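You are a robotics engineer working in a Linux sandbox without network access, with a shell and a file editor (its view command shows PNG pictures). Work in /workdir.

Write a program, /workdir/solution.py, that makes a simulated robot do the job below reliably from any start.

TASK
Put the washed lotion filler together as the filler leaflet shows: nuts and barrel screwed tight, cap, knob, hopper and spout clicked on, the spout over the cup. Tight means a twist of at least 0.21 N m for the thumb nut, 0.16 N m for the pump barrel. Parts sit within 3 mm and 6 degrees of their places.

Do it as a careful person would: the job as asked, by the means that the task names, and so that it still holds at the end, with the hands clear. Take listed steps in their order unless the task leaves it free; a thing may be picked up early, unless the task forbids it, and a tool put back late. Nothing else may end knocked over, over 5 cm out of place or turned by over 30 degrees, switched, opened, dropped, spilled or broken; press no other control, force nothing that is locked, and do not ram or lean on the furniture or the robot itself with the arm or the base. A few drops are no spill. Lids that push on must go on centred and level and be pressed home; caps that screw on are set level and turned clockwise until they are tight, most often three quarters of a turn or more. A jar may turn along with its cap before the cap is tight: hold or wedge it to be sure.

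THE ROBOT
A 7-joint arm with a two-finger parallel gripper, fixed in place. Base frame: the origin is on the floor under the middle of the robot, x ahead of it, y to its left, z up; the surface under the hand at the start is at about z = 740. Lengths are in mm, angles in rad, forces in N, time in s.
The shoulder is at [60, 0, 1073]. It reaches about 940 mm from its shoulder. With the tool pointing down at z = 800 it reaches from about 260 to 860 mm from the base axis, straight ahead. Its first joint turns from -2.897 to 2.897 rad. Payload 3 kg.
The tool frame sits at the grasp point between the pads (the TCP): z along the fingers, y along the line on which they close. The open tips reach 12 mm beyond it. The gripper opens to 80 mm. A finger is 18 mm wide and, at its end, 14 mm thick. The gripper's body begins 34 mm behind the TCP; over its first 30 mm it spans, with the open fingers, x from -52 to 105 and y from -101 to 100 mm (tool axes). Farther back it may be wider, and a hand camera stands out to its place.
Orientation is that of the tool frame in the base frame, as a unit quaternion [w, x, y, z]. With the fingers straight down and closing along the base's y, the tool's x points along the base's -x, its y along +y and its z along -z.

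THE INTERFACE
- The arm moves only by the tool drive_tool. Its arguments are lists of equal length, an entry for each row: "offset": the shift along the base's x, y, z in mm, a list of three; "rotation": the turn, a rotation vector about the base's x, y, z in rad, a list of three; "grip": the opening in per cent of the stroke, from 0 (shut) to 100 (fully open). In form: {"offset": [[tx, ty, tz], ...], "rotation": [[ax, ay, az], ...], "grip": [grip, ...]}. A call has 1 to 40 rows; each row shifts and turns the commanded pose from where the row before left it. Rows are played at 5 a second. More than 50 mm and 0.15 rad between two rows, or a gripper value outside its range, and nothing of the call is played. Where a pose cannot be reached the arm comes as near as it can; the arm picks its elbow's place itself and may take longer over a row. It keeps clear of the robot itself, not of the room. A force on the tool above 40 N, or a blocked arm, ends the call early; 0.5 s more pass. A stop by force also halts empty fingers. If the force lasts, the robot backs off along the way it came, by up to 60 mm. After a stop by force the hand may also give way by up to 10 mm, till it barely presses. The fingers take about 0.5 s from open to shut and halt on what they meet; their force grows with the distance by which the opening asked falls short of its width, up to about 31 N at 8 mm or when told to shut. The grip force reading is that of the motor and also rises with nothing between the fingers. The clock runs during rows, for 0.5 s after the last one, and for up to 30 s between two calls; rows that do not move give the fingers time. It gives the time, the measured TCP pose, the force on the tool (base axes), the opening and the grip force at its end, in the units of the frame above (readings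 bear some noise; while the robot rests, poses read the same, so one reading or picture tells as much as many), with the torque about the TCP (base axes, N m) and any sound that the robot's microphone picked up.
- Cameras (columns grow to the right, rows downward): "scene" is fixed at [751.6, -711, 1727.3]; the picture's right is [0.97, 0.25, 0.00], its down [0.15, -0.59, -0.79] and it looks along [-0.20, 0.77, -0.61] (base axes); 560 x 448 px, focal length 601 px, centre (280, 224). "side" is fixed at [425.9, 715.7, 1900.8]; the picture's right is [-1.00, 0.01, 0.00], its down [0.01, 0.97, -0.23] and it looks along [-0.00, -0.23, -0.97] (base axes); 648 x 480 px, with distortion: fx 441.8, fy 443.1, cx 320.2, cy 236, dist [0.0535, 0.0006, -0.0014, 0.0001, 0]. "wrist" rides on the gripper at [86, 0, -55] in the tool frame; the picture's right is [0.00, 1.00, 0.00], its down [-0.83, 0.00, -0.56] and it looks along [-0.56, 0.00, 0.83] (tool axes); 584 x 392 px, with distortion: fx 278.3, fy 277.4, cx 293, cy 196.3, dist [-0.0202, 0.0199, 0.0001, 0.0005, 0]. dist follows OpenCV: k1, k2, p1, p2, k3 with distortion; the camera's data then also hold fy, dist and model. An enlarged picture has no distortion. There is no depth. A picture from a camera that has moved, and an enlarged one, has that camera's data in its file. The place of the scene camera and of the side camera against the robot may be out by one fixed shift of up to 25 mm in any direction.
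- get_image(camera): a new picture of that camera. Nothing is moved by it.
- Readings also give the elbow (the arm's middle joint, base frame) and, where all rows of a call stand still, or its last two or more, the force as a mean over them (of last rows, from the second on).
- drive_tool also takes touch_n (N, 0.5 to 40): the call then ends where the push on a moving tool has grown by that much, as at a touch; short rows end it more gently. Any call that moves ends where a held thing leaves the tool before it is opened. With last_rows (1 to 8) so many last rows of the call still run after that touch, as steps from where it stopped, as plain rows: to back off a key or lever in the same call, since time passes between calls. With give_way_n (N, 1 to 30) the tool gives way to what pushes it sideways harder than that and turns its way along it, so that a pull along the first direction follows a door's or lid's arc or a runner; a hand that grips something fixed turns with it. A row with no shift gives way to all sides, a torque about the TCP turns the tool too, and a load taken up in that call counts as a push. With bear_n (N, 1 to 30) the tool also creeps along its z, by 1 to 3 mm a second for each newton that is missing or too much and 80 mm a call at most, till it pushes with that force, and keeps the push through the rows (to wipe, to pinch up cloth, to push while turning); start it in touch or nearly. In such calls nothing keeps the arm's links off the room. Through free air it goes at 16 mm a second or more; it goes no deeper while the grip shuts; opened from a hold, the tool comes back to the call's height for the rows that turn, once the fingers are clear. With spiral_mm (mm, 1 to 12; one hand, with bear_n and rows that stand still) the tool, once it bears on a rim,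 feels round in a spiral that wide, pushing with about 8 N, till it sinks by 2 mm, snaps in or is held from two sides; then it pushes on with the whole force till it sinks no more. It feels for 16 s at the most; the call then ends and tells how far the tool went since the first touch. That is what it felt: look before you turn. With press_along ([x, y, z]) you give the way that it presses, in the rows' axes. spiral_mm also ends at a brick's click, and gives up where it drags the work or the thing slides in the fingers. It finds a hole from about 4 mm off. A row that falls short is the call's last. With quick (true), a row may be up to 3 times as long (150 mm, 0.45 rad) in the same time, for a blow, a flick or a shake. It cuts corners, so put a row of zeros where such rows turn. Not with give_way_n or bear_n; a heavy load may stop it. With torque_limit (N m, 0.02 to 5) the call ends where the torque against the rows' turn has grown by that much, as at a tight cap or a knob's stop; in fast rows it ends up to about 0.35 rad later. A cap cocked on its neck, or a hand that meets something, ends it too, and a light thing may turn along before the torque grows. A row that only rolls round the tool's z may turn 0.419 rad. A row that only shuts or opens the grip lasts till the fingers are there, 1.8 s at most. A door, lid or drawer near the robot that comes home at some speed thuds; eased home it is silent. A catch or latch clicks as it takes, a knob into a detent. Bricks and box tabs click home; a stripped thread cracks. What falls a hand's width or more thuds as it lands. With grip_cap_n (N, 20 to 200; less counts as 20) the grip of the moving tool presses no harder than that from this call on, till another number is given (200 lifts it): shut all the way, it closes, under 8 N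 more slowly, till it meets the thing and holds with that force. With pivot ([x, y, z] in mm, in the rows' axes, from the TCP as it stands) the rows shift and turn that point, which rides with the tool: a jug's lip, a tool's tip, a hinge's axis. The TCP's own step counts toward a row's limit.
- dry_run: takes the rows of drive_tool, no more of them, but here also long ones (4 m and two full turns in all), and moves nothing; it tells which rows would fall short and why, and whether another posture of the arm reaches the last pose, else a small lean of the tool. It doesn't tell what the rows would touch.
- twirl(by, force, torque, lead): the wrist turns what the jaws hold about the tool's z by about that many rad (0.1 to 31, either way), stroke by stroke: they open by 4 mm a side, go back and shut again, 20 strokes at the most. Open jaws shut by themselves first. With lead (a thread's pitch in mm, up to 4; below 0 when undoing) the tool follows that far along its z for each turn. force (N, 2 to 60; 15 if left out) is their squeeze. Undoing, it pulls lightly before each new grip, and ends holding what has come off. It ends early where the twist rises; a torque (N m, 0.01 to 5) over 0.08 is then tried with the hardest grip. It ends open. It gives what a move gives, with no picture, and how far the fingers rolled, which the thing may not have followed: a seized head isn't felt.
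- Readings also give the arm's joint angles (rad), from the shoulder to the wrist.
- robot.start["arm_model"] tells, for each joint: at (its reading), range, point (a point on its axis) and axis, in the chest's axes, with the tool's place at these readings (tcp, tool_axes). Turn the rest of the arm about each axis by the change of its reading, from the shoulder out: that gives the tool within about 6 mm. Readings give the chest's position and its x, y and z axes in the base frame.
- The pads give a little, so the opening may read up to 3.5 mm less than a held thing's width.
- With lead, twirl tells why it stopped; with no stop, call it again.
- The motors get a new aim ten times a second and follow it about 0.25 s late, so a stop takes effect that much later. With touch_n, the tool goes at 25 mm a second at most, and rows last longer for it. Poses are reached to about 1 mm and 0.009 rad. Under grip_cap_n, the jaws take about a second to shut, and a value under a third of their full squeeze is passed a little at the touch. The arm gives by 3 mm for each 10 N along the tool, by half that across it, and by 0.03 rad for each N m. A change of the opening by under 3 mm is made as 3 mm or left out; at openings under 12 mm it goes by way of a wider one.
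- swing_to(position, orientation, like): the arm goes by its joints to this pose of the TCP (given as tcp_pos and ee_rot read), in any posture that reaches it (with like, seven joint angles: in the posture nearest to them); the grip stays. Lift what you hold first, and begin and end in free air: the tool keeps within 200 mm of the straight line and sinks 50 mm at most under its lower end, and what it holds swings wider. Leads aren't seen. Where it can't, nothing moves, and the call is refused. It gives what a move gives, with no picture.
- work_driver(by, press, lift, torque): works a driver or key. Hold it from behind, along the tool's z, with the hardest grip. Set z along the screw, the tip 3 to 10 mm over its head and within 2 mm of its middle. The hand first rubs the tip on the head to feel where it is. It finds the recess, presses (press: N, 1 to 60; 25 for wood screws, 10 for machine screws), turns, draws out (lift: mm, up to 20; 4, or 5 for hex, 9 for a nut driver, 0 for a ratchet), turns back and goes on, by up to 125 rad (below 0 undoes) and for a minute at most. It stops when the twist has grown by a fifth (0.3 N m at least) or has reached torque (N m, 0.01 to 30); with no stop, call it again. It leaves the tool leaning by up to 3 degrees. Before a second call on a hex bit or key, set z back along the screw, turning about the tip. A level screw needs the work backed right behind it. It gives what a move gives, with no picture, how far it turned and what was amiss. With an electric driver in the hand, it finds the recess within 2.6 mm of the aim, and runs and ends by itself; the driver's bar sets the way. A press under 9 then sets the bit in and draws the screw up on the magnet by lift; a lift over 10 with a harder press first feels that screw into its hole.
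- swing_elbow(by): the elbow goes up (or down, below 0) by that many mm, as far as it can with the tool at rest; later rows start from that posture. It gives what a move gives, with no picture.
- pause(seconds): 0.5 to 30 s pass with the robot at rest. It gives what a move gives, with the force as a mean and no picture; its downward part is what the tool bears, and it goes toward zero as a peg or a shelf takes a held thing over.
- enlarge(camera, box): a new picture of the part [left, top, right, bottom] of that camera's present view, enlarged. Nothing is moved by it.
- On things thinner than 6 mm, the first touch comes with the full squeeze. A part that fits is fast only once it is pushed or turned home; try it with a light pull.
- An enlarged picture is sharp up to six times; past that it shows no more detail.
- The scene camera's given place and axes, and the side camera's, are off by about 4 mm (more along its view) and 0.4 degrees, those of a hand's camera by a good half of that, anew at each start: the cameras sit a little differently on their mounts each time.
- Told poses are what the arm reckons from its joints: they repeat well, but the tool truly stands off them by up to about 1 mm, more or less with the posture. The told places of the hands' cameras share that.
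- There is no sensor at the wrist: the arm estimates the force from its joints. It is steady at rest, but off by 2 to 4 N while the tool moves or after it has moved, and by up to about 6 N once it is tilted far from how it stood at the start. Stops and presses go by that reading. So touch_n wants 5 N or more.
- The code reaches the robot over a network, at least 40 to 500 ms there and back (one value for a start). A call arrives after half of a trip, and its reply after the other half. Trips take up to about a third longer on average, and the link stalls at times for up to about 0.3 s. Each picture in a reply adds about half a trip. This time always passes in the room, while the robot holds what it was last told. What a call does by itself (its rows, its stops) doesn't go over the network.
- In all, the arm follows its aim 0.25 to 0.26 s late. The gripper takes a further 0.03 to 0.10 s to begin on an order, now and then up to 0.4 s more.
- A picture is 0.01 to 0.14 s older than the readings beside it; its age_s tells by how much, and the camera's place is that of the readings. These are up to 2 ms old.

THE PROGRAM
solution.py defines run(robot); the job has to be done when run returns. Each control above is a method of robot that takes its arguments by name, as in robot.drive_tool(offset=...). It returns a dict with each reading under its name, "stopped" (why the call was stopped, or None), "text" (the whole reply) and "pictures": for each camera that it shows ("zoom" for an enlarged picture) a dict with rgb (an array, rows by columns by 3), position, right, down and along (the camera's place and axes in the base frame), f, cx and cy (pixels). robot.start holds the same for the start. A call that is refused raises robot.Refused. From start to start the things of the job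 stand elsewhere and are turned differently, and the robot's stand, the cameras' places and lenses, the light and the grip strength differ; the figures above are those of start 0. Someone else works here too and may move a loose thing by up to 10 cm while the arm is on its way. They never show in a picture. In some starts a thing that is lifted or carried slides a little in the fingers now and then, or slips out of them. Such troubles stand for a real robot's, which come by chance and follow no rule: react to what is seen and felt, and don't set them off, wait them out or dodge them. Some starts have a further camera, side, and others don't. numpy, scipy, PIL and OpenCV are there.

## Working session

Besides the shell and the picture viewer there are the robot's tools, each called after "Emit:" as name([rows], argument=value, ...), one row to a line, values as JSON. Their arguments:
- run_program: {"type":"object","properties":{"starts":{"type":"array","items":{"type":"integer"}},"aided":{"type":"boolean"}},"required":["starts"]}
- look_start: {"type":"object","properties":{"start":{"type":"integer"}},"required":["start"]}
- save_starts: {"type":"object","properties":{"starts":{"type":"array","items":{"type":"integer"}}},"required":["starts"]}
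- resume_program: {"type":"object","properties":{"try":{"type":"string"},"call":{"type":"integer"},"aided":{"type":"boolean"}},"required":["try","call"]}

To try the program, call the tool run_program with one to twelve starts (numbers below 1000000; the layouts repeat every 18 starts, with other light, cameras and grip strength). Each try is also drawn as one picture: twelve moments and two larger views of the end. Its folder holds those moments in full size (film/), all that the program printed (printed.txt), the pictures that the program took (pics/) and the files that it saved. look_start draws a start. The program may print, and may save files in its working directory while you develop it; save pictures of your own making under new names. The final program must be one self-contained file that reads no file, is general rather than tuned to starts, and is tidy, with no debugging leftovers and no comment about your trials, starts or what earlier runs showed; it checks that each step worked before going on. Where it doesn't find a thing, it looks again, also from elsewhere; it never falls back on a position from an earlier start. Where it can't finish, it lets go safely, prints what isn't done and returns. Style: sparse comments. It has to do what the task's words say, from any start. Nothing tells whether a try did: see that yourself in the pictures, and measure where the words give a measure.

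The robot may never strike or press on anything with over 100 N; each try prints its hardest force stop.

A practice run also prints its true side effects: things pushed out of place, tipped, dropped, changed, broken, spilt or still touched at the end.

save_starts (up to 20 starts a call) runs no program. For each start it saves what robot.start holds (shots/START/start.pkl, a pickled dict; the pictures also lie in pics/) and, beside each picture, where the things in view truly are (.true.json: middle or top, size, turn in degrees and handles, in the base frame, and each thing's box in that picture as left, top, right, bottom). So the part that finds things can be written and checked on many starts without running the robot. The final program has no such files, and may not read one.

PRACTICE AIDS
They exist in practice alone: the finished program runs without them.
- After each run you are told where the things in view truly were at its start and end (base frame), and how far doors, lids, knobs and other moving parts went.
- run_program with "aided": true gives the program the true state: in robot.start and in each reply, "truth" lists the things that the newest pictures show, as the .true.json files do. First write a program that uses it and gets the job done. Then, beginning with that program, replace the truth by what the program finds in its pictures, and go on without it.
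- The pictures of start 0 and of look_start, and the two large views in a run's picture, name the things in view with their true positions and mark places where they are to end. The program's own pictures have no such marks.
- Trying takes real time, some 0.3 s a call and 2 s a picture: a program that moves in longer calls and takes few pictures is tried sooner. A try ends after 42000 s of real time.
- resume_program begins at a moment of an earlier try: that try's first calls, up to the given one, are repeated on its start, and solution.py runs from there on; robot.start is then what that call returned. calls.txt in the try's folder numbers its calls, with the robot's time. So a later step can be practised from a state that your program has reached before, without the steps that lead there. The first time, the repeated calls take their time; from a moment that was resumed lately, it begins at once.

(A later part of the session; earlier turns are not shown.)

```bash
cd /workdir && cat src/70_work.py
```

```text
# ---------------------------------------------------------------- handling

PARTS = ("base", "tray 1", "tray 2", "cover", "gasket", "block", "lid", "knob", "hopper", "barrel", "piston", "cap",
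         "valve 1", "valve 2", "nut 1", "nut 2", "spout", "collar", "cup")
AROUND = np.vstack([np.eye(3), -np.eye(3)])


class Worker:
    def __init__(self, robot):
        self.arm, self.scene = Arm(robot), Scene()
        self.planner = Planner(self.arm, self.scene)
        self.held = self.grasp = self.grip = self.origin = None

    @property
    def load(self):
        return (shape_of(self.held), self.grip) if self.held else None

    # ------------------------------------------------------------ moving

    def holding(self):
        if self.held and self.arm.opening < self.grasp.hold.width - 5:
            self.scene.last[self.held], self.held = self.arm.tool @ self.grip, None
        return bool(self.held)

    def check_grip(self):
        name = self.held
        if name and not self.holding():
            raise Failed(f"the {name} slipped out of the fingers")

    def move(self, path, speed=160.0, **options):
        stopped = len(path) and self.arm.follow(path, speed, **options)
        self.check_grip()
        if stopped:
            raise Failed(f"the arm stopped on its way: {stopped}")

    def travel(self, goal, opening=None):
        """Up, across and gently down. The fingers open or shut only on the way across."""
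        arm = self.arm
        opening = arm.asked if opening is None else opening
        self.planner.shunned.append(goal)
        up, over, down = self.planner.route(goal, max(opening, arm.opening), self.load)
        self.move(up, rest=0)
        arm.asked = opening
        self.move(over)
        self.move(down, 25.0, touch_n=15)
        if 3 < np.linalg.norm(arm.miss(goal)[0]) < 10:
            arm.aim = pose(arm.tool[:3, 3], arm.aim[:3, :3])
            self.move([goal], 25.0, touch_n=15)
        shift, turn = arm.miss(goal)
        log('travel', goal[:3, 3], 'tops', over[[0, -1], 2, 3].round(), 'miss', np.linalg.norm([shift, turn], axis=1) * [1, 100], 'astray', round(arm.astray))  #dev
        if np.linalg.norm(shift) > 6 or np.linalg.norm(turn) > 0.05:
            raise Failed("the arm did not get where it was to go")
        self.planner.shunned.pop()

    def stand_clear(self):
        """Raise the empty hand well above the parts, and bring the elbow back up."""
        arm = self.arm
        azimuth = bearing(arm.tool[:3, 3])
        self.travel(pose(heading(azimuth) * 560 + EZ * (TABLE + 340), fingers_down(azimuth)))
        posture = arm.chain.solve(arm.tool[None])[0][0]
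        if np.abs(posture - arm.joints).max() > 0.15:
            arm.call("swing_to", position=arm.reading["tcp_pos"], orientation=arm.reading["ee_rot"], like=posture.tolist())

    # ------------------------------------------------------------ looking

    def picture(self, points, margin=8.0):
        view = self.arm.picture((points[:, None] + margin * AROUND).reshape(-1, 3))
        view.loads = [self.load] if self.held else []
        return view

    def station(self, azimuth):
        self.travel(pose(heading(azimuth) * 660 + EZ * (TABLE + 360), fingers_down(azimuth + np.pi / 2, -0.6)), 80)

    def calibrate(self):
        arm = self.arm
        for azimuth in (0.4, 0.0, 0.8):
            self.station(azimuth)
            views = []
            for opening in (80, 55, 30):
                arm.grip(opening)
                views.append(arm.picture(apply(arm.tool, pad_shape(opening + 16).edges[:, None, :3] + 8 * AROUND).reshape(-1, 3)))
            score = calibrate(arm.mount, views)
            log('calibrated', (inv(arm.told) @ arm.mount)[:3, 3], f'{score:.2f}')  #dev
            if score > 0.5:
                return
            arm.mount[:] = arm.told
        raise Failed("the camera does not see the finger pads")

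    def survey(self, shift=0.0):
        """Look over the whole table from above; tells where each loose part may be that is not where it was."""
        scene, views = self.scene, []
        azimuths = np.radians(np.linspace(-45, 100, 12) + shift)
        for azimuth in azimuths[::1 if bearing(self.arm.tool[:3, 3]) < azimuths.mean() else -1]:
            self.station(azimuth)
            views.append(self.arm.picture(box=np.tile(self.arm.lens.size, 2) * [0.175, 0.175, 0.825, 0.825]))
        if scene.built and scene.follow_base(views) < 0.5:
            apart = Scene()
            apart.find(["base"], views)
            scene.move_base(apart.places.get("base", scene.places["base"]))
        stray = []
        for name in PARTS:
            if name not in scene.places:
                stray.append(name)
            elif name not in scene.built and not (name == "base" and scene.built):
                fit = scene.locate(name, scene.places[name], views)
                scene.places[name] = fit.T
                stray += [name] * int(fit.score < 0.65)
                log('  tray', show(fit.T), f'{fit.score:.2f}') if 'tray' in name else 0  #dev
        leads = scene.find(stray, views)
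        if "rack" in scene.places:
            scene.follow_trays()
        log('survey: stray', stray if len(stray) < 9 else len(stray), 'missing', [n for n in stray if n not in scene.places], *[f'{n} {show(scene.places[n])}' for n in stray if n in scene.places and len(stray) < 9])  #dev
        return leads

    def look_round(self, name):
        """Views of a part from up to three sides, with the fingers higher than it could stand."""
        points, views = self.scene.cloud([name]), []
        foot = np.r_[points[:, :2].mean(axis=0), points[:, 2].min()]
        tall = min(np.ptp(shape_of(name).skin, axis=0).max(), 135)
        for yaws in np.split(bearing(foot) - self.arm.chain.range[6].mean() + np.linspace(-2.3, 2.3, 12), 3):
            tools = [backed(pose(foot, fingers_down(yaw, lean)), tall + back)
                     for back in (45, 100, 160) for lean in (0, 0.3, -0.3) for yaw in yaws]
            merit = self.planner.merits(tools, 80, [name], watch=points[::7], need=12) * np.repeat([1, 0.7, 0.5], 12)
            if merit.any():
                self.travel(tools[int(np.argmax(merit))], 80)
                views.append(self.picture(points, 25))
        return views

    def examine(self, name, leads):
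        """Find out from close by at which of the leads a part is and how it lies; gives the views that show it."""
        scene, best, shown, tried = self.scene, Fit(None, 0.58, 0.0), [], [np.zeros(3)]
        for T in leads:
            middle = apply(T, shape_of(name).middle)
            if best.score < 0.72 and len(tried) < 6 and np.linalg.norm(np.array(tried) - middle, axis=1).min() > 10:
                tried.append(middle)
                scene.places[name] = T
                scene.last.setdefault(name, T)
                views = self.look_round(name)
                fit = scene.identify(name, T, views)
                log('  examine', name, T[:3, 3], len(views), 'views:', show(fit.T), f'score {fit.score:.2f} seen {fit.seen:.2f}'); record('fit', name, fit.T, views); tell(kind_of(name))  #dev
                if fit.score > best.score:
                    best, shown = fit, views
        scene.places.pop(name, None)
        if shown:
            scene.places[name] = best.T
        return shown

    def sight(self, name, views):
        """Fit a loose part again from close by."""
        old = self.scene.places[name]
        fit = self.scene.locate(name, old, views, sag=1.5)
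        T = fit.T
        if SYMMETRY[kind_of(name)] > 2 and T[:3, 2] @ old[:3, 2] > 0:
            T = pose(T[:3, 3], rot(swing(old[:3, 2], T[:3, 2])) @ old[:3, :3])
        log('  sight', name, show(T), 'moved', T[:3, 3] - old[:3, 3], f'score {fit.score:.2f} seen {fit.seen:.2f}'); record('fit', name, T, views)  #dev
        if judge(shape_of(name), T, views[-1:], self.scene.others(name, "rails")).score < 0.55:
            raise Failed(f"the {name} is not where it was")
        self.scene.places[name] = T
        change = inv(old) @ T
        return np.linalg.norm(change[:3, 3]) < 8 and np.linalg.norm(rotvec(change[:3, :3])) < 0.2

    def weigh_up(self):
        """Measure how the held part sits in the fingers, where it may have slid."""
        shape = shape_of(self.held)
        view = self.picture(apply(self.arm.tool @ self.grip, shape.skin), 12)
        view.loads, tool = [], view.tool

        def fit_from(slide, tip, slack):
            T = shifted(turned(tool @ self.grip, tool[:3, 1] * tip, tool[:3, 3]), -EZ * slide)
            return fit_shape(shape, T, [view], slack, reach=(5, 3, 1.5, 0.8, 0.5), axes=tool[:3, :3], centre=tool[:3, 3])

        roll = 0.05 if self.held in ("spout", "cover") else 0.01
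        fit = fit_from(0, 0, (2, 1, 1, roll, 0.04, roll))
        starts = itertools.product((0, 3, 6, 10, 15), (0, -0.12, 0.12, -0.3, 0.3) if fit.score < 0.8 else (0,))
        others = [fit_from(slide, tip, (3, 1, 3, 2 * roll, 0.1, 2 * roll)) for slide, tip in starts]
        fit = max([fit] + [other for other in others if other.score > fit.score + 0.035], key=lambda fit: fit.score)
        change = inv(tool) @ fit.T @ inv(self.grip)
        log('  in hand', self.held, change[:3, 3], rotvec(change[:3, :3]) * 100, f'score {fit.score:.2f} seen {fit.seen:.2f}'); record('hand', self.held, fit.T, [view])  #dev
        if fit.score < 0.45:
            raise Failed(f"the {self.held} does not sit in the fingers as it should")
        self.grip = inv(tool) @ fit.T

    def aim_at(self, site, spin):
        """Hold the part beside its seat so that the camera sees where it enters, and measure the target there."""
        arm, scene, target = self.arm, self.scene, site.target
        shape, T, wide = shape_of(target), scene.places[target], self.held in STRIPS
        entries = apply(site.at(scene, site.rise), [(x, 0, 0) for x in ((-STUD_X, STUD_X) if wide else (0,))])
        radius = 14 if wide else min(shape_of(self.held).skin[:, 0].max(), 27) + 6
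        tool = site.at(scene, site.rise) @ spin @ inv(self.grip)
        ways = [heading(bearing(tool[:3, 1]) + k * np.pi / 4) for k in range(8)]
        offsets = np.array([d + z * EZ for d in [0 * EX] + [r * way for r in (38, 72, 110) for way in ways] for z in (20, 50)])
        merit = self.planner.merits([shifted(tool, d) for d in offsets], arm.opening, rises=(30, 60, 90, 120), load=self.load, need=8)
        for k in np.flatnonzero(merit):
            view = arm.preview(shifted(tool, offsets[k]))
            view.loads = [self.load]
            trace = Trace(view, shape, T, scene.others(target, *FIXTURES))
            near = np.linalg.norm(apply(T, trace.points)[:, None] - entries, axis=2) < radius + 6
            merit[k] = merit[k] ** 0.3 * (np.sqrt(trace.weight @ near).sum() + 0.01) / (1 + np.linalg.norm(offsets[k]) / 300)
        if not merit.any():
            raise Failed(f"there is no room to look at the {target}")
        first = offsets[np.argmax(merit)]
        second = offsets[np.argmax(merit * np.minimum(np.linalg.norm(offsets - first, axis=1), 90))]
        views = []
        for offset in (first, second):
            self.travel(shifted(tool, offset))
            views.append(self.picture(entries, radius + 12))

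        def measure():
            slack, others = (2, 2, 1, 0, 0, 0.01 * wide), scene.others(target, *FIXTURES)
            return fit_shape(shape, scene.places[target], views, slack, others, hop=2.5)

        fit = measure()
        if fit.score < 0.75:
            scene.follow_base(views)
            fit = measure()
        log('  target', target, first.round(), second.round(), 'moved', fit.T[:3, 3] - T[:3, 3], f'yaw {np.degrees(bearing(fit.T[:3, 0])):.2f} score {fit.score:.2f} seen {fit.seen:.2f}'); record('fit', target, fit.T, views)  #dev
        if fit.score < 0.58:
            raise Failed(f"the {target} is not where it was")
        scene.places[target] = fit.T

    # ------------------------------------------------------------ taking and leaving

    def take(self, name, grasp):
        """Grip a loose part; tells False if it lies so differently that the hold has to be chosen anew."""
        arm, scene, hold = self.arm, self.scene, grasp.hold
        views, merit = [], self.planner.regrade(name, grasp)
        for back in (75, 34):
            near = backed(scene.places[name] @ grasp.spin @ hold.T, back)
            self.move([near], 25.0, touch_n=12) if views else self.travel(near, grasp.opening)
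            views.append(self.picture(scene.cloud([name])))
            if not self.sight(name, views) or self.planner.regrade(name, grasp) < 0.35 * merit:
                log('!! replan', name, f'{merit:.2f} -> {self.planner.regrade(name, grasp):.2f}')  #dev
                self.move([backed(arm.aim, 75 - back)])
                return False
        T = scene.places[name] @ grasp.spin
        tool = T @ hold.T
        way = tool[:3, 2]
        arm.trim(backed(tool, 28), way, tool[:3, 1] if name in STRIPS else way)
        left = np.clip(arm.miss(tool)[0] @ way, 24, 32)
        touched = arm.lower(np.clip(28, left - 1, left + 0.5), 10, way)
        if np.linalg.norm(arm.miss(tool)[0]) > (3 if touched else 4.5):
            trouble = f"the fingers met something beside the {name}"
            arm.unload()
        else:
            arm.grip(0)
            off = apply(inv(arm.tool), tool[:3, 3])
            log('  gripped', name, arm.opening, arm.reading['grasp_force'], 'off', off, arm.force)  #dev
            if -4.5 < arm.opening - hold.width < 2:
                self.held, self.grasp, self.grip = name, grasp, shifted(inv(hold.T), off * [1, 0, 1])
                self.origin = scene.places.pop(name) @ grasp.spin, grasp
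                return True
            trouble = f"the fingers shut to {arm.opening:.0f} mm on the {name}"
            arm.grip(grasp.opening)
        self.planner.shunned += [tool, turned(tool, way * np.pi)]
        self.move([backed(tool, 75)], 60.0)
        raise Failed(trouble)

    def let_go(self):
        arm = self.arm
        arm.unload()
        self.scene.places[self.held] = arm.tool @ self.grip
        self.held = None
        arm.grip(self.grasp.opening)
        self.move([backed(arm.aim, 75)], 60.0)

    def put_back(self):
        """Put the held part down by feel, the same side up as it was taken: at a free spot, or else where it was."""
        with contextlib.suppress(Failed):
            self.weigh_up()
        place, self.grasp = self.origin
        tool, skin = place @ inv(self.grip), apply(place, shape_of(self.held).skin)
        foot = np.r_[skin[:, :2].mean(axis=0), skin[:, 2].min()]
        spots = self.scene.free_spots(self.held, np.linalg.norm((skin - foot)[:, :2], axis=1).max() + 8)
        tools = [shifted(turned(tool, EZ * k * np.pi / 6, foot), spot - foot + EZ * 10) for spot in spots for k in range(12)]
        merit = self.planner.merits(tools, self.grasp.opening, rises=(40,), backs=(35, 75), load=self.load, need=6)
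        tool = tools[int(np.argmax(merit))] if merit.any() else tool
        self.travel(shifted(tool, EZ * 35))
        self.arm.trim(shifted(tool, EZ * 25))
        self.put_down_here()

    def put_down_here(self):
        self.arm.lower(apply(self.arm.tool @ self.grip, shape_of(self.held).skin)[:, 2].min() - TABLE + 3, 7, step=2.5)
        self.let_go()

    def sink(self, site, spin, allowed):
        """Lower the held part into a site by feel; tells whether it got there, but for the gap allowed."""
        arm = self.arm

        def gap():
            self.check_grip()
            return (arm.tool @ self.grip)[2, 3] - site.at(self.scene, site.rest)[2, 3]

        tool = site.at(self.scene, site.rise + 4) @ spin @ inv(self.grip)
        arm.trim(tool, idle=unit(tool[:3, 1] * [1, 1, 0]) if self.held in STRIPS else EZ)
        for attempt, touch in enumerate((7, 12, 12)):
            if attempt == 2 and site.target:
                arm.rows([], rest=3, bear_n=9, spiral_mm=3)
                arm.aim = arm.tool
            if not arm.lower(gap() - 4 * (not site.fall), touch, step=2.5 if self.held == "cover" else 5) and not site.fall:
                arm.lower(gap() + 3, touch, step=1.5)
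            log(f'  sink gap {gap():.2f}', 'off', (arm.tool @ self.grip)[:2, 3] - site.at(self.scene)[:2, 3], arm.force)  #dev
            if gap() < (allowed if attempt else 1.6):
                return True
        arm.unload()
        self.move([shifted(arm.aim, EZ * (site.rise - site.rest - gap() + 15))], 40.0)
        return False

    def set_down(self, site, grasp):
        """Bring the held part to rest in a site, still in the fingers."""
        for allowed in (1.6, 1.6, np.clip(site.rise - site.rest - 4, 1.6, 6)):
            self.weigh_up()
            if site.target:
                self.aim_at(site, grasp.spin)
            self.travel(site.at(self.scene, site.rise + 20) @ grasp.spin @ inv(self.grip))
            self.weigh_up()
            if self.sink(site, grasp.spin, allowed):
                self.grasp = grasp
                return
        raise Failed(f"the {self.held} does not go in")

    def drag_near(self, name):
        """Pull a strip that lies out of reach closer by its near end; tells whether that could be tried."""
        arm, T = self.arm, self.scene.places[name]
        end = -np.sign(T[:3, 0] @ T[:3, 3])
        options = [(hold, spin) for along in (60, -60, 85, -85, 100, -100) for hold in top_holds(name, along)
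                   for spin in spins_of(name, T) if (spin @ hold.T)[0, 3] * end > 0]
        merit, opened = self.planner.rate([T @ spin @ hold.T for hold, spin in options], [hold.openings for hold, _ in options],
                                          [name], backs=(35, 75))
        best = np.argmax(merit * [hold.merit for hold, _ in options])
        if not merit[best] or np.linalg.norm(T[:2, 3]) < 780:
            return False
        if self.take(name, Grasp(*options[best], opened[best])):
            self.move([shifted(arm.aim, EZ * 14)], 20.0)
            self.move([shifted(arm.aim, unit(T[:3, 0] * [1, 1, 0]) * end * 70)], 25.0, touch_n=14)
            arm.lower(17, 7, step=1.5)
            self.let_go()
        return True

    # ------------------------------------------------------------ fastening

    def press(self, most):
        """Push down bit by bit until a snap is heard or that force is reached."""
        arm = self.arm
        clicks = arm.clicks
        arm.rows([], rest=3)
        start, top, force = arm.force, arm.tool[2, 3], np.zeros(3)
        inward = -unit(arm.tool[:3, 3] * [1, 1, 0])
        for _ in range(24):
            if arm.clicks > clicks or force[2] > most or top - arm.tool[2, 3] > 4:
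                break
            stopped = arm.rows([-1.2 * EZ + 0.28 * force * [1, 1, 0] + 0.36 * inward * (force[2] > 1.5)], rest=2)
            force = arm.force - start
            if stopped:
                break
        log(f'  pressed {top - arm.tool[2, 3]:.1f}', force, 'snap' * (arm.clicks > clicks))  #dev
        arm.unload()

    def push_home(self, name, seat, height, opening):
        """Press a part down with the fingertips, if there is room for that."""
        arm, place = self.arm, seat.at(self.scene)
        point, yaws = apply(place, EZ * height), bearing(place[:3, 0]) + np.arange(48) * np.pi / 24
        tools = [pose(point - R @ [9 * np.sign(lean), 0, 12], R) for lean in (0, -0.7, 0.7, -0.85, 0.85, -1, 1)
                 for R in (fingers_down(yaw, lean) for yaw in yaws)]
        own = apply(self.scene.places[name], shape_of(name).skin)
        own = own[own[:, 2] > point[2] + 8]
        tools = [shifted(tool, EZ * 4) for tool in tools if HAND_BOXES.distance(apply(inv(tool), own)) > 4
                 and finger_boxes(opening).distance(apply(inv(tool), own)) > 1]
        merit = self.planner.merits(tools, opening, [name], seat.target, rises=(8,), backs=(30, 60))
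        if not merit.any():
            return
        if name == "spout":
            # Fingers that stand askew to the tube swivel it.
            merit *= 1e-3 + (np.array(tools)[:, :3, 1] @ place[:3, 0]) ** 14
        tool = tools[int(np.argmax(merit))]
        self.travel(backed(tool, 60), opening)
        self.move([shifted(tool, EZ * 6)], 25.0, touch_n=12)
        arm.trim(shifted(tool, EZ * 2))
        clicks = arm.clicks
        arm.lower(10, 6, step=1.5)
        log(f'  tips touch {arm.tool[2, 3] - tool[2, 3] + 4:.1f}', tool[:3, 2])  #dev
        if arm.clicks == clicks:
            self.press(32)
        arm.unload()
        self.move([shifted(arm.aim, EZ * 5), backed(shifted(arm.aim, EZ * 5), 60)], 60.0)
        if arm.clicks == clicks:
            self.planner.shunned.append(tool)

    def screw(self, name, seat, pitch, torque, turns=None):
        """Turn a part in strokes, within the widest sector that has room, until it is tight or by so many turns.

        Tells how high it should then stand over its seat.
        """
        arm, hold = self.arm, holds(kind_of(name))[0]
        opening, bottom = hold.width + 16, seat.at(self.scene)[:3, 3]
        height = self.scene.places[name][2, 3] - bottom[2]
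        centre = bottom + EZ * (height + hold.T[2, 3])
        yaws = bearing(bottom) - arm.chain.range[6].mean() - np.arange(-2.4, 2.41, 0.1)
        tools = [pose(centre, fingers_down(yaw)) for yaw in yaws]
        free = self.planner.merits(tools, opening + 4, [name], seat.target, rises=(-height,), backs=(40,)) > 0.25
        runs = [list(run) for good, run in itertools.groupby(range(len(yaws)), free.__getitem__) if good]
        sector = max(runs, key=len, default=[])
        if len(sector) < 7:
            raise Failed(f"there is no room to turn the {name}")
        spare = max(len(sector) - 19, 2) // 2
        first, stroke = tools[sector[spare]], yaws[sector[spare]] - yaws[sector[-1 - spare]]
        log('  sector', len(sector), 'stroke', round(stroke, 2))  #dev
        self.travel(backed(first, 45), opening)
        arm.trim(backed(first, 28))
        if arm.lower(28, 10):
            raise Failed(f"the fingers met something beside the {name}")
        done = 0.0
        while done < (turns or seat.rest / pitch + 2.5):
            q0 = arm.joints[6]  #dev
            stopped = arm.call("twirl", by=stroke, force=15, torque=torque, lead=pitch)
            done += float(arm.reading.get("fingers rolled", 0.0)) / (2 * np.pi)
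            log(f'  twirl rolled {done * 2 * np.pi:.1f} dq7 {arm.joints[6] - q0:.2f}', arm.tool[:3, 3] - centre, arm.reading.get('strokes'))  #dev
            if stopped:
                break
            arm.asked = opening
            self.move([shifted(first, -EZ * min(done * pitch, height + 0.5))])
        arm.asked = opening
        self.move([backed(arm.tool, 75)], 60.0)
        if stopped and "twist" in stopped:
            return 0.0
        if stopped or not turns:
            raise Failed(f"the {name} did not come tight: {stopped}")
        return max(height - (done - 0.8) * pitch, 0.0)
```

```bash
cd /workdir && cat src/80_job.py
```

```text
# ---------------------------------------------------------------- the job

class Step:
    """A step of the leaflet.

    A thread is its pitch, the twist to reach and, for a part that is only started, the number of turns.
    A push is the height and the opening to press at.
    """

    def __init__(self, name, target, offset, rise, rest=0.0, fall=False, thread=None, push=None, click=False):
        self.name, self.thread, self.push, self.click = name, thread, push, click
        self.seat = Site(pose(offset), target, rise, rest, fall, press=bool(push) and not fall)
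        self.loose = rest if thread else 0.0


STEPS = [
    Step("block", "base", (0, ROW_Y, PLATE), 65),
    Step("valve 1", "block", (-PORT_X, 0, 12), 16),
    Step("valve 2", "block", (PORT_X, 0, 12), 16),
    Step("gasket", "base", (0, ROW_Y, 39), 37, 7, fall=True),
    Step("cover", "base", (0, ROW_Y, 43.1), 33),
    # The first nut holds its end of the cover down while the second one is tightened.
    Step("nut 1", "base", (-STUD_X, ROW_Y, 53.4), 22, 7.2, thread=(1.25, 0.3, 2.5)),
    Step("nut 2", "base", (STUD_X, ROW_Y, 53.4), 22, 7.2, thread=(1.25, 0.3)),
    Step("nut 1", "base", (-STUD_X, ROW_Y, 53.4), 22, 7.2, thread=(1.25, 0.3)),
    Step("barrel", "cover", (0, 0, 10.4), 12.5, 6, thread=(3.0, 0.25)),
    Step("piston", "barrel", (0, 0, 11.6), 84),
    Step("cap", "piston", (0, 0, 71), 64, 16, fall=True, push=(18, 16), click=True),
    Step("collar", "piston", (0, 0, 89), 46),
    Step("knob", "piston", (0, 0, 120.8), 14.5, 1.2, push=(27, 0), click=True),
    Step("cup", "base", (*RING, PLATE), 6),
    Step("spout", "cover", (PORT_X, 0, 10.4), 16.5, 1.3, push=(33, 12), click=True),
    Step("hopper", "cover", (-PORT_X, 0, 10.4), 12.5, 1.3, push=(110, 44), click=True),
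    Step("lid", "hopper", (0, 0, 103), 7.5, push=(30, 0)),
]
# Each new survey looks from places that are shifted by so many degrees.
SHIFTS = (0, 6, -6, 3, -3, 0, 5, -5, 2)


class Job(Worker):
    clicks_due = 0

    def get_ready(self):
        self.calibrate()
        for shift in SHIFTS[:3]:
            self.survey(shift)
            missing = [name for name in PARTS if name not in self.scene.places]
            if not missing:
                return self.scene.furnish()
        raise Failed(f"not to be seen: {', '.join(missing)}")

    def carry(self, name, first, site, last):
        """Take a part to a site and leave it in the fingers there; tells False if it has to be planned anew."""
        if not self.take(name, first):
            return False
        self.move([shifted(self.arm.aim, EZ * 35)], 40.0)
        self.set_down(site, last)
        return True

    def make_room(self, name, sites):
        """Put aside one loose part that is in the hand's way at one of the sites; tells whether there was one."""
        movable = [step.name for step in STEPS if step.name in self.scene.places and step.name not in self.scene.built]
        for site in sites:
            for other in self.planner.obstacles(name, site, [part for part in movable if part not in STRIPS]):
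                merit, move = self.planner.next_move(other, None)
                if merit > 0.02:
                    if self.carry(other, *move):
                        self.let_go()
                    return True
        return False

    def bring(self, step):
        """Take the part to its seat, by way of other places where it needs a new hold."""
        name, arm = step.name, self.arm
        for _ in range(9):
            if name not in self.scene.places:
                raise Failed(f"the {name} is not to be seen")
            if arm.astray > 15:
                self.stand_clear()
            merit, move = self.planner.next_move(name, step.seat)
            if merit < 0.04 and self.make_room(name, [Site(self.scene.places[name]), step.seat]):
                continue
            if merit < 0.08 and name in STRIPS and self.drag_near(name):
                continue
            if not move:
                raise Failed(f"there is no hold on the {name}")
            if self.carry(name, *move):
                _, site, grasp = move
                if site is not step.seat:
                    self.let_go()
                    if site.to_go < np.inf:
                        self.examine(name, [shape_of(name).rested(self.scene.places[name], TRAY)])
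                    continue
                if site.press and grasp.hold.can_press and (arm.clicks < self.clicks_due or not step.click):
                    self.press(27 if step.click else 12)
                return self.let_go()
        raise Failed(f"the {name} cannot be brought to its seat")

    def confirm(self, step, height, views=None):
        """Count the part as built in if it is seen to sit at that height over its seat; tells whether it is."""
        name, scene, shape = step.name, self.scene, shape_of(step.name)
        views = views or [self.picture(apply(step.seat.at(scene, height), shape.skin))]
        droop, most = (0.05, 0.12) if name == "spout" else (0.04, (0.05, 0.022)) if name in STRIPS else (0.01, 0.08)
        for doubtful in (False, True):
            if doubtful:
                scene.follow_base(views)
            seat = step.seat.at(scene, height)
            fit = fit_shape(shape, seat, views, (1, 1, 2, droop, droop, 0.03), scene.others(name, *FIXTURES),
                            centre=seat[:3, 3], hop=2.0 * doubtful)
            off = inv(seat) @ fit.T
            turn = rotvec(off[:3, :3])
            log('  confirm', name, off[:3, 3], np.degrees(turn), f'score {fit.score:.2f} seen {fit.seen:.2f}'); record('fit', name, fit.T, views); tell(kind_of(name))  #dev
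            miss = np.linalg.norm(off[:3, 3])
            if fit.score > 0.5 and miss < (3.5 if doubtful else 2.2) and np.linalg.norm(turn[:2] / most) < 1 and abs(turn[2]) < 0.065:
                scene.build_in(name, step.seat, height)
                scene.places[name][:2, 3] = fit.T[:2, 3]
                return True
        return False

    def click_home(self, step, pops):
        """Press the part until it clicks; after a pop, also the earlier ones that may have come loose."""
        for done in [step, step] + STEPS[:STEPS.index(step)][::-1]:
            if done.push and self.arm.clicks < self.clicks_due and (done is step or self.arm.pops > pops):
                self.push_home(done.name, done.seat, *done.push)

    def install(self, step):
        name, scene, pops, height = step.name, self.scene, self.arm.pops, 0.0
        if name not in scene.built:
            self.bring(step)
            if not self.confirm(step, step.loose):
                raise Failed(f"the {name} does not sit in its place")
        if step.thread:
            height = self.screw(name, step.seat, *step.thread)
            scene.build_in(name, step.seat, height)
        elif self.arm.clicks < self.clicks_due:
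            self.click_home(step, pops)
        else:
            return
        if not self.confirm(step, height) or (step.click and self.arm.clicks < self.clicks_due):
            if step.click:
                del scene.built[name]
            raise Failed(f"the {name} is not home")

    def recover(self, step, shift):
        """Put down what is in the fingers, look the table over again, and see how the parts in doubt lie."""
        name, scene = step.name, self.scene
        self.arm.unload()
        if self.holding():
            self.put_back()
        self.stand_clear()
        leads = self.survey(shift)
        own = leads.pop(name, [scene.places.get(name)])
        for other, poses in leads.items():
            if other not in ("base", *FIXTURES):
                self.examine(other, poses)
        if name not in scene.built:
            seat, last = step.seat.at(scene, step.loose), scene.last.get(name, *own[:1])
            seats = [seat] if np.linalg.norm((last - seat)[:2, 3]) < 100 else []
            views = self.examine(name, own[:1] + seats + own[1:3] + [shape_of(name).rested(last, scene.floor(last[:3, 3]))])
            if views and np.linalg.norm((scene.places[name] - seat)[:3, 3]) < 4:
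                self.confirm(step, step.loose, views)

    def carry_out(self, step):
        self.clicks_due = self.arm.clicks + step.click
        for shift in (None, *SHIFTS):
            try:
                if shift is not None:
                    self.recover(step, shift)
                return self.install(step)
            except TROUBLES as why:
                print(f"{step.name}: {why}")
                if not isinstance(why, Failed): log('!! ERROR', traceback.format_exc())  #dev
                if ONCE: raise  #dev
        raise Failed(f"gave up on the {step.name}")

    def withdraw(self):
        """End with the fingers empty and clear of everything."""
        self.arm.unload()
        for action in (self.put_back, self.put_down_here):
            with contextlib.suppress(*TROUBLES):
                if self.holding():
                    action()
        with contextlib.suppress(*TROUBLES):
            self.stand_clear()


def run(robot):
    job, left = Job(robot), list(STEPS)
    try:
        job.get_ready()
        while left:
            job.carry_out(left[0])
            left.pop(0)
    except TROUBLES as why:
        print(f"Stopped: {why}. Not done: {', '.join(dict.fromkeys(step.name for step in left))}.")
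    job.withdraw()
```

```bash
cd /workdir && ls runs | tail -30; ls runs/049_start143 | head -20; awk -F'[][ ]+' '$2>=0 && $2<=420' runs/049_start143/log.txt | cut -c1-220 | head -120
```

```text
043_start126
043_start127
043_start128
043_start129
043_start130
043_start131
043_start132
043_start133
043_start134
043_start135
043_start136
043_start137
044_start128
045_start128
046_start128
047_start128
048_start129
048_start135
049_start128
049_start130
049_start138
049_start139
049_start140
049_start141
049_start142
049_start143
049_start144
049_start145
049_start146
049_start147
calls.txt
film.png
fits.pkl
joints.pkl
log.txt
marks.pkl
printed.txt
solution.py
v0003.pkl
v0005.pkl
v0007.pkl
v0009.pkl
v0011.pkl
v0013.pkl
v0015.pkl
v0017.pkl
v0019.pkl
v0021.pkl
v0023.pkl
v0025.pkl
[1 4s] travel [ 607.9   257.02 1100.  ] tops [1100. 1100.] miss [0.53 0.53] astray 11
[7 9s] calibrated [-2.09  0.53  0.45] 0.99
[8 15s] travel [ 466.69 -466.69 1100.  ] tops [1100. 1100.] miss [0.53 0.4 ] astray 15
[10 18s] travel [ 560.82 -347.97 1100.  ] tops [1101. 1100.] miss [0.77 0.36] astray 10
[12 20s] travel [ 625.39 -210.91 1100.  ] tops [1100. 1100.] miss [0.75 0.08] astray 4
[14 22s] travel [ 657.01  -62.74 1100.  ] tops [1101. 1100.] miss [0.42 0.28] astray 1
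[16 24s] travel [ 654.01   88.74 1100.  ] tops [1100. 1100.] miss [0.29 0.42] astray 4
[18 26s] travel [ 616.54  235.54 1100.  ] tops [1100. 1100.] miss [0.29 0.19] astray 10
[20 29s] travel [ 546.58  369.94 1100.  ] tops [1100. 1100.] miss [0.93 0.44] astray 16
[22 31s] travel [ 447.82  484.83 1100.  ] tops [1099. 1100.] miss [0.62 0.39] astray 24
[24 33s] travel [ 325.46  574.18 1100.  ] tops [1100. 1100.] miss [0.81 0.14] astray 33
[26 35s] travel [ 185.94  633.27 1100.  ] tops [1100. 1100.] miss [0.48 0.23] astray 42
[28 38s] travel [  36.63  658.98 1100.  ] tops [1100. 1100.] miss [1.06 0.27] astray 51
[30 40s] travel [-114.61  649.97 1100.  ] tops [1100. 1100.] miss [1.1  0.28] astray 58
[31 40s] survey: stray 19 missing []
[31 40s] == mark block cpu 21
[32 63s] travel [ -98.23  551.32 1080.  ] tops [1099. 1080.] miss [1.14 0.53] astray 13
[33 65s] plan block merit 0.37 seat (array([-18.  ,   0.  ,  24.27]), 0.33, [12.0, 12.0], [0.37])
[35 73s] travel [263.02 775.03 840.02] tops [1075.  905.] miss [0.99 0.54] astray 4
[36 73s]   sight block [239.83 812.63 743.01] z[  0.   0. 100.] yaw122.6 moved [-0.32  2.01 -1.79] score 0.95 seen 0.86
[38 76s]   sight block [239.83 812.25 743.19] z[  0.26   0.71 100.  ] yaw122.6 moved [-0.   -0.38  0.18] score 0.96 seen 0.85
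[39 78s]   trim [ 0.21 -0.26 -0.11] [ 1.17 -1.85 -1.57]
[41 82s]   gripped block 49.9 32.0 off [-0.49 -0.    0.74] [ 0.66 -0.47  0.78]
[43 84s]   in hand block [-0.24 -0.03  0.1 ] [ 0.18 -0.49 -0.14] score 0.89 seen 0.78
[45 89s] travel [241.71 557.37 860.71] tops [826. 861.] miss [0.95 0.58] astray 77
[47 92s] travel [404.03 408.88 860.71] tops [861. 861.] miss [1.33 0.75] astray 51
[48 92s]   base 0.35 -> 0.72 [ 2.56  2.37 -0.06] 0.08
[48 92s]   target base [-81.  74.  20.] [ 81. -74.  20.] moved [-0.34 -3.47 -0.28] yaw -132.36 score 0.73 seen 0.10
[49 95s] travel [322.56 479.67 860.43] tops [861. 860.] miss [1.14 0.28] astray 65
[50 95s]   in hand block [ 0.08 -0.   -0.02] [0.08 0.05 0.03] score 0.90 seen 0.78
[51 97s]   trim [-0.6   0.55  0.  ] [-1.28 -1.4  -1.68]
[52 98s]   trim [-0.1   0.45  0.  ] [0.27 0.3  0.55]
[53 100s]    > drive_tool {'touch_n': 7} | ft_force: [0.6, -1.2, -2.4] opening: 49.9 stopped in row 3: the force on the tool changed by as much as was asked; the commanded pose now lies on the row's line, as far along as
[53 100s]   sink gap 63.31 off [0.38 0.14] [ 0.6 -1.2 -2.4]
[54 101s]    > drive_tool {'touch_n': 12} | ft_force: [1.5, 0.8, -2.6] opening: 49.9 stopped in row 3: the force on the tool changed by as much as was asked; the commanded pose now lies on the row's line, as far along as
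[54 101s]   sink gap 63.31 off [0.38 0.44] [ 1.5  0.8 -2.6]
[55 106s]    > drive_tool {'bear_n': 9, 'spiral_mm': 3} | ft_force: [1.6, -1.7, -1.3] mean force: [-0.26, -2.1, 0.92] opening: 49.9 the tool went since the first touch: [1.5, 3.0, -22.0] stopped in row 3: it sank and bea
[56 107s]    > drive_tool {'touch_n': 12} | ft_force: [1.3, 0.1, -2.9] opening: 49.9 stopped in row 3: the force on the tool changed by as much as was asked; the commanded pose now lies on the row's line, as far along as
[56 107s]   sink gap 40.63 off [1.98 3.49] [ 1.3  0.1 -2.9]
[59 111s]   in hand block [-0.03  0.07 -0.18] [-0.12  1.35  0.17] score 0.88 seen 0.78
[62 116s] travel [241.33 553.75 860.26] tops [875. 875.] miss [0.77 0.48] astray 73
[64 119s] travel [404.04 405.67 860.26] tops [861. 860.] miss [0.7  0.49] astray 49
[65 119s]   base 0.70 -> 0.72 [-0.5  -0.63 -0.01] -0.20
[65 119s]   target base [-81.  74.  20.] [ 81. -74.  20.] moved [0.2  0.38 0.17] yaw -132.37 score 0.74 seen 0.09
[66 122s] travel [322.88 480.09 860.43] tops [860. 860.] miss [1.07 0.54] astray 62
[67 122s]   in hand block [ 0.03 -0.04 -0.03] [-0.09  0.04  0.05] score 0.88 seen 0.78
[68 124s]   trim [ 0.33 -0.56  0.  ] [-0.37 -0.41 -1.38]
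[69 126s]   trim [-0.07 -0.06  0.  ] [ 0.36  0.39 -0.38]
[70 127s]    > drive_tool {'touch_n': 7} | ft_force: [2.3, -0.4, -1.8] opening: 49.9 stopped in row 3: the force on the tool changed by as much as was asked; the commanded pose now lies on the row's line, as far along as
[70 127s]   sink gap 63.11 off [0.4  0.81] [ 2.3 -0.4 -1.8]
[71 128s]    > drive_tool {'touch_n': 12} | ft_force: [1.2, -0.8, -1.4] opening: 49.9 stopped in row 3: the force on the tool changed by as much as was asked; the commanded pose now lies on the row's line, as far along a
[71 128s]   sink gap 63.21 off [0.6  0.31] [ 1.2 -0.8 -1.4]
[72 133s]    > drive_tool {'bear_n': 9, 'spiral_mm': 3} | ft_force: [0.3, -2.0, -2.6] mean force: [-0.8, -2.17, 0.91] opening: 49.9 the tool went since the first touch: [1.3, 3.1, -22.0] stopped in row 3: it sank and bea
[73 134s]    > drive_tool {'touch_n': 12} | ft_force: [0.5, -1.1, -3.7] opening: 49.9 stopped in row 3: the force on the tool changed by as much as was asked; the commanded pose now lies on the row's line, as far along a
[73 134s]   sink gap 40.05 off [1.46 3.14] [ 0.5 -1.1 -3.7]
[76 138s]   in hand block [-0.02 -0.01 -0.08] [-0.06 -0.09 -0.  ] score 0.88 seen 0.78
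[79 143s] travel [241.53 554.21 860.33] tops [875. 875.] miss [1.09 0.92] astray 66
[81 146s] travel [404.22 406.11 860.33] tops [861. 860.] miss [0.41 0.33] astray 42
[82 146s]   base 0.72 -> 0.73 [-0.17 -0.08 -0.  ] -0.10
[82 146s]   target base [-81.  74.  20.] [ 81. -74.  20.] moved [-0.22 -0.   -0.09] yaw -132.41 score 0.73 seen 0.08
[83 150s] travel [322.63 480.14 860.24] tops [860. 860.] miss [0.68 0.79] astray 55
[84 150s]   in hand block [ 0.02 -0.01  0.  ] [-0.05  0.02  0.01] score 0.89 seen 0.78
[85 151s]   trim [-0.13 -0.18  0.  ] [-0.84 -0.92 -4.23]
[86 153s]    > drive_tool {'touch_n': 7} | ft_force: [1.0, -0.8, -0.7] opening: 49.9 stopped in row 4: the force on the tool changed by as much as was asked; the commanded pose now lies on the row's line, as far along as
[86 153s]   sink gap 63.19 off [0.53 0.31] [ 1.  -0.8 -0.7]
[87 154s]    > drive_tool {'touch_n': 12} | ft_force: [1.8, -1.6, 0.0] opening: 49.9 stopped in row 3: the force on the tool changed by as much as was asked; the commanded pose now lies on the row's line, as far along as
[87 154s]   sink gap 63.20 off [ 0.5  -0.06] [ 1.8 -1.6  0. ]
[88 159s]    > drive_tool {'bear_n': 9, 'spiral_mm': 3} | ft_force: [1.2, -1.3, -1.2] mean force: [0.66, -1.88, 3.52] opening: 49.9 the tool went since the first touch: [3.2, 3.5, -8.2] stopped in row 3: it sank and bear
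[89 160s]    > drive_tool {'touch_n': 12} | ft_force: [1.5, -0.8, -3.1] opening: 49.9 stopped in row 2: the force on the tool changed by as much as was asked; the commanded pose now lies on the row's line, as far along a
[89 160s]   sink gap 53.47 off [2.19 2.68] [ 1.5 -0.8 -3.1]
[91 163s] !! block: the block does not go in
[93 164s]   in hand block [ 3.99 -0.12 13.94] [ 0.42 32.88 -0.23] score 0.74 seen 0.80
[94 166s]    > drive_tool {} | ft_force: [1.1, -0.5, 1.1] opening: 0.0 heard: thud stopped in row 4: the held thing left the tool; the commanded pose is now the measured one
[94 166s] !! block: the block slipped out of the fingers
[96 170s] travel [ 314.09  463.63 1080.  ] tops [ 973. 1080.] miss [0.4  0.66] astray 8
[98 177s] travel [-181.92  634.43 1100.  ] tops [1081. 1100.] miss [0.93 0.59] astray 39
[100 179s] travel [ -32.45  659.2  1100.  ] tops [1100. 1100.] miss [0.53 0.53] astray 32
[102 181s] travel [ 118.73  649.23 1100.  ] tops [1099. 1100.] miss [0.36 0.41] astray 26
[104 184s] travel [ 263.65  605.05 1100.  ] tops [1100. 1100.] miss [0.71 0.42] astray 18
[106 186s] travel [ 394.68  528.98 1100.  ] tops [1100. 1100.] miss [0.86 0.27] astray 9
[108 188s] travel [ 504.92  425.04 1100.  ] tops [1099. 1100.] miss [0.57 0.19] astray 4
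[110 190s] travel [ 588.54  298.7  1100.  ] tops [1100. 1100.] miss [0.95 0.4 ] astray 2
[112 193s] travel [ 641.15  156.62 1100.  ] tops [1099. 1100.] miss [1.22 0.48] astray 5
[114 195s] travel [ 659.97    6.28 1100.  ] tops [1099. 1100.] miss [0.73 0.64] astray 11
[116 197s] travel [ 644.01 -144.38 1100.  ] tops [1100. 1100.] miss [0.99 0.68] astray 15
[118 199s] travel [ 594.12 -287.44 1100.  ] tops [1099. 1100.] miss [0.86 0.62] astray 21
[120 202s] travel [ 512.92 -415.35 1100.  ] tops [1100. 1100.] miss [0.87 0.73] astray 28
[121 202s]   tray [141.03 747.62 739.84] z[  0.   0. 100.] yaw-57.4 0.80
[121 202s]   tray [530.69 321.25 740.16] z[  0.   0. 100.] yaw-45.1 0.97
[121 202s] survey: stray ['base', 'gasket', 'block'] missing [] base [280.81 581.65 740.07] z[  0.   0. 100.] yaw176.6 gasket [100.29 760.89 752.77] z[  0.   0. 100.] yaw-52.3 block [309.57 464.24 747.02] z[ 0.92 -8.26 9
[123 218s] travel [100.29 760.89 932.77] tops [1098.  933.] miss [1.21 0.63] astray 24
[125 220s] travel [100.29 760.89 932.77] tops [932. 933.] miss [1.28 0.59] astray 32
[127 224s] travel [100.29 760.89 932.77] tops [931. 933.] miss [1.72 0.46] astray 58
[128 224s]    identify 0.00:0.84 0.00:0.84 0.00:0.23 0.00:0.84 0.00:0.84 0.00:0.30 0.00:0.30
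[128 224s]   examine gasket [100.29 760.89 752.77] 3 views: [100.01 760.66 751.62] z[ -0.   0. 100.] yaw-52.4 score 0.84 seen 0.98
[128 224s]    truth gasket [100.0, 761.0, 755.0] [753.0, 757.0] yaw -52.0 tilt 0 
[129 233s] travel [309.7  463.09 919.32] tops [931. 919.] miss [1.2  0.27] astray 10
[131 235s] travel [309.7  463.09 919.32] tops [919. 919.] miss [1.14 0.55] astray 11
[133 239s] travel [309.7  463.09 919.32] tops [918. 919.] miss [1.33 0.45] astray 19
[134 239s]    identify 0.11:0.88 0.11:0.88 0.00:0.18 0.00:0.26 0.00:0.26 0.06:0.28 0.06:0.28
[134 239s]   examine block [309.57 464.24 747.02] 3 views: [308.67 464.6  746.72] z[  2.98 -10.05  99.45] yaw45.9 score 0.88 seen 0.82
[134 239s]    truth block [309.0, 463.0, 762.0] [740.0, 784.0] yaw -134.0 tilt 5 
[135 245s] travel [ 310.02  466.36 1080.  ] tops [ 926. 1080.] miss [0.98 0.24] astray 7
[136 246s] plan block merit 0.82 seat (array([ 0.,  0., 22.]), 0.0, [12.0, 12.0], [0.82])
[137 249s] travel [311.57 454.85 843.18] tops [1000.  843.] miss [0.66 0.44] astray 3
[138 249s]   sight block [309.42 464.25 746.78] z[ 1.23 -8.08 99.67] yaw45.9 moved [ 0.75 -0.35  0.07] score 0.99 seen 0.75
[140 252s]   sight block [309.44 464.31 746.52] z[ 1.16 -8.1  99.66] yaw45.9 moved [ 0.02  0.06 -0.27] score 0.99 seen 0.74
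[141 254s]   trim [-0.41  0.12  0.01] [-0.91 -0.66 -3.09]
[143 257s]   gripped block 49.9 32.6 off [ 0.13  0.35 -0.35] [ 0.35 -0.49  1.23]
[145 259s]   in hand block [ 0.2   0.02 -0.19] [0.   0.42 0.06] score 0.97 seen 0.41
[148 265s] travel [196.62 468.54 857.54] tops [863. 863.] miss [0.52 0.29] astray 4
[150 268s] travel [205.65 623.84 857.54] tops [857. 858.] miss [1.   0.29] astray 7
[151 268s]   base 0.35 -> 0.45 [ 1.63  1.64 -0.  ] -0.18
[151 268s]   target base [-82. -73.  20.] [-73.  82.  20.] moved [0.34 2.81 0.89] yaw 176.86 score 0.44 seen 0.44
[151 268s] !! block: the base is not where it was
[153 271s]   in hand block [-0.06 -0.04  0.18] [0.05 1.54 0.08] score 0.97 seen 0.42
[156 278s] travel [309.87 462.76 803.11] tops [863. 863.] miss [0.92 0.21] astray 7
[157 280s]   trim [-0.52  0.13  0.  ] [1.81 4.43 0.  ]
[158 281s]    > drive_tool {'touch_n': 7} | ft_force: [0.1, -1.7, -1.8] opening: 49.9 stopped in row 3: the force on the tool changed by as much as was asked; the commanded pose now lies on the row's line, as far along a
[162 289s] travel [ 315.76  462.49 1080.  ] tops [ 942. 1080.] miss [0.9  0.31] astray 2
```

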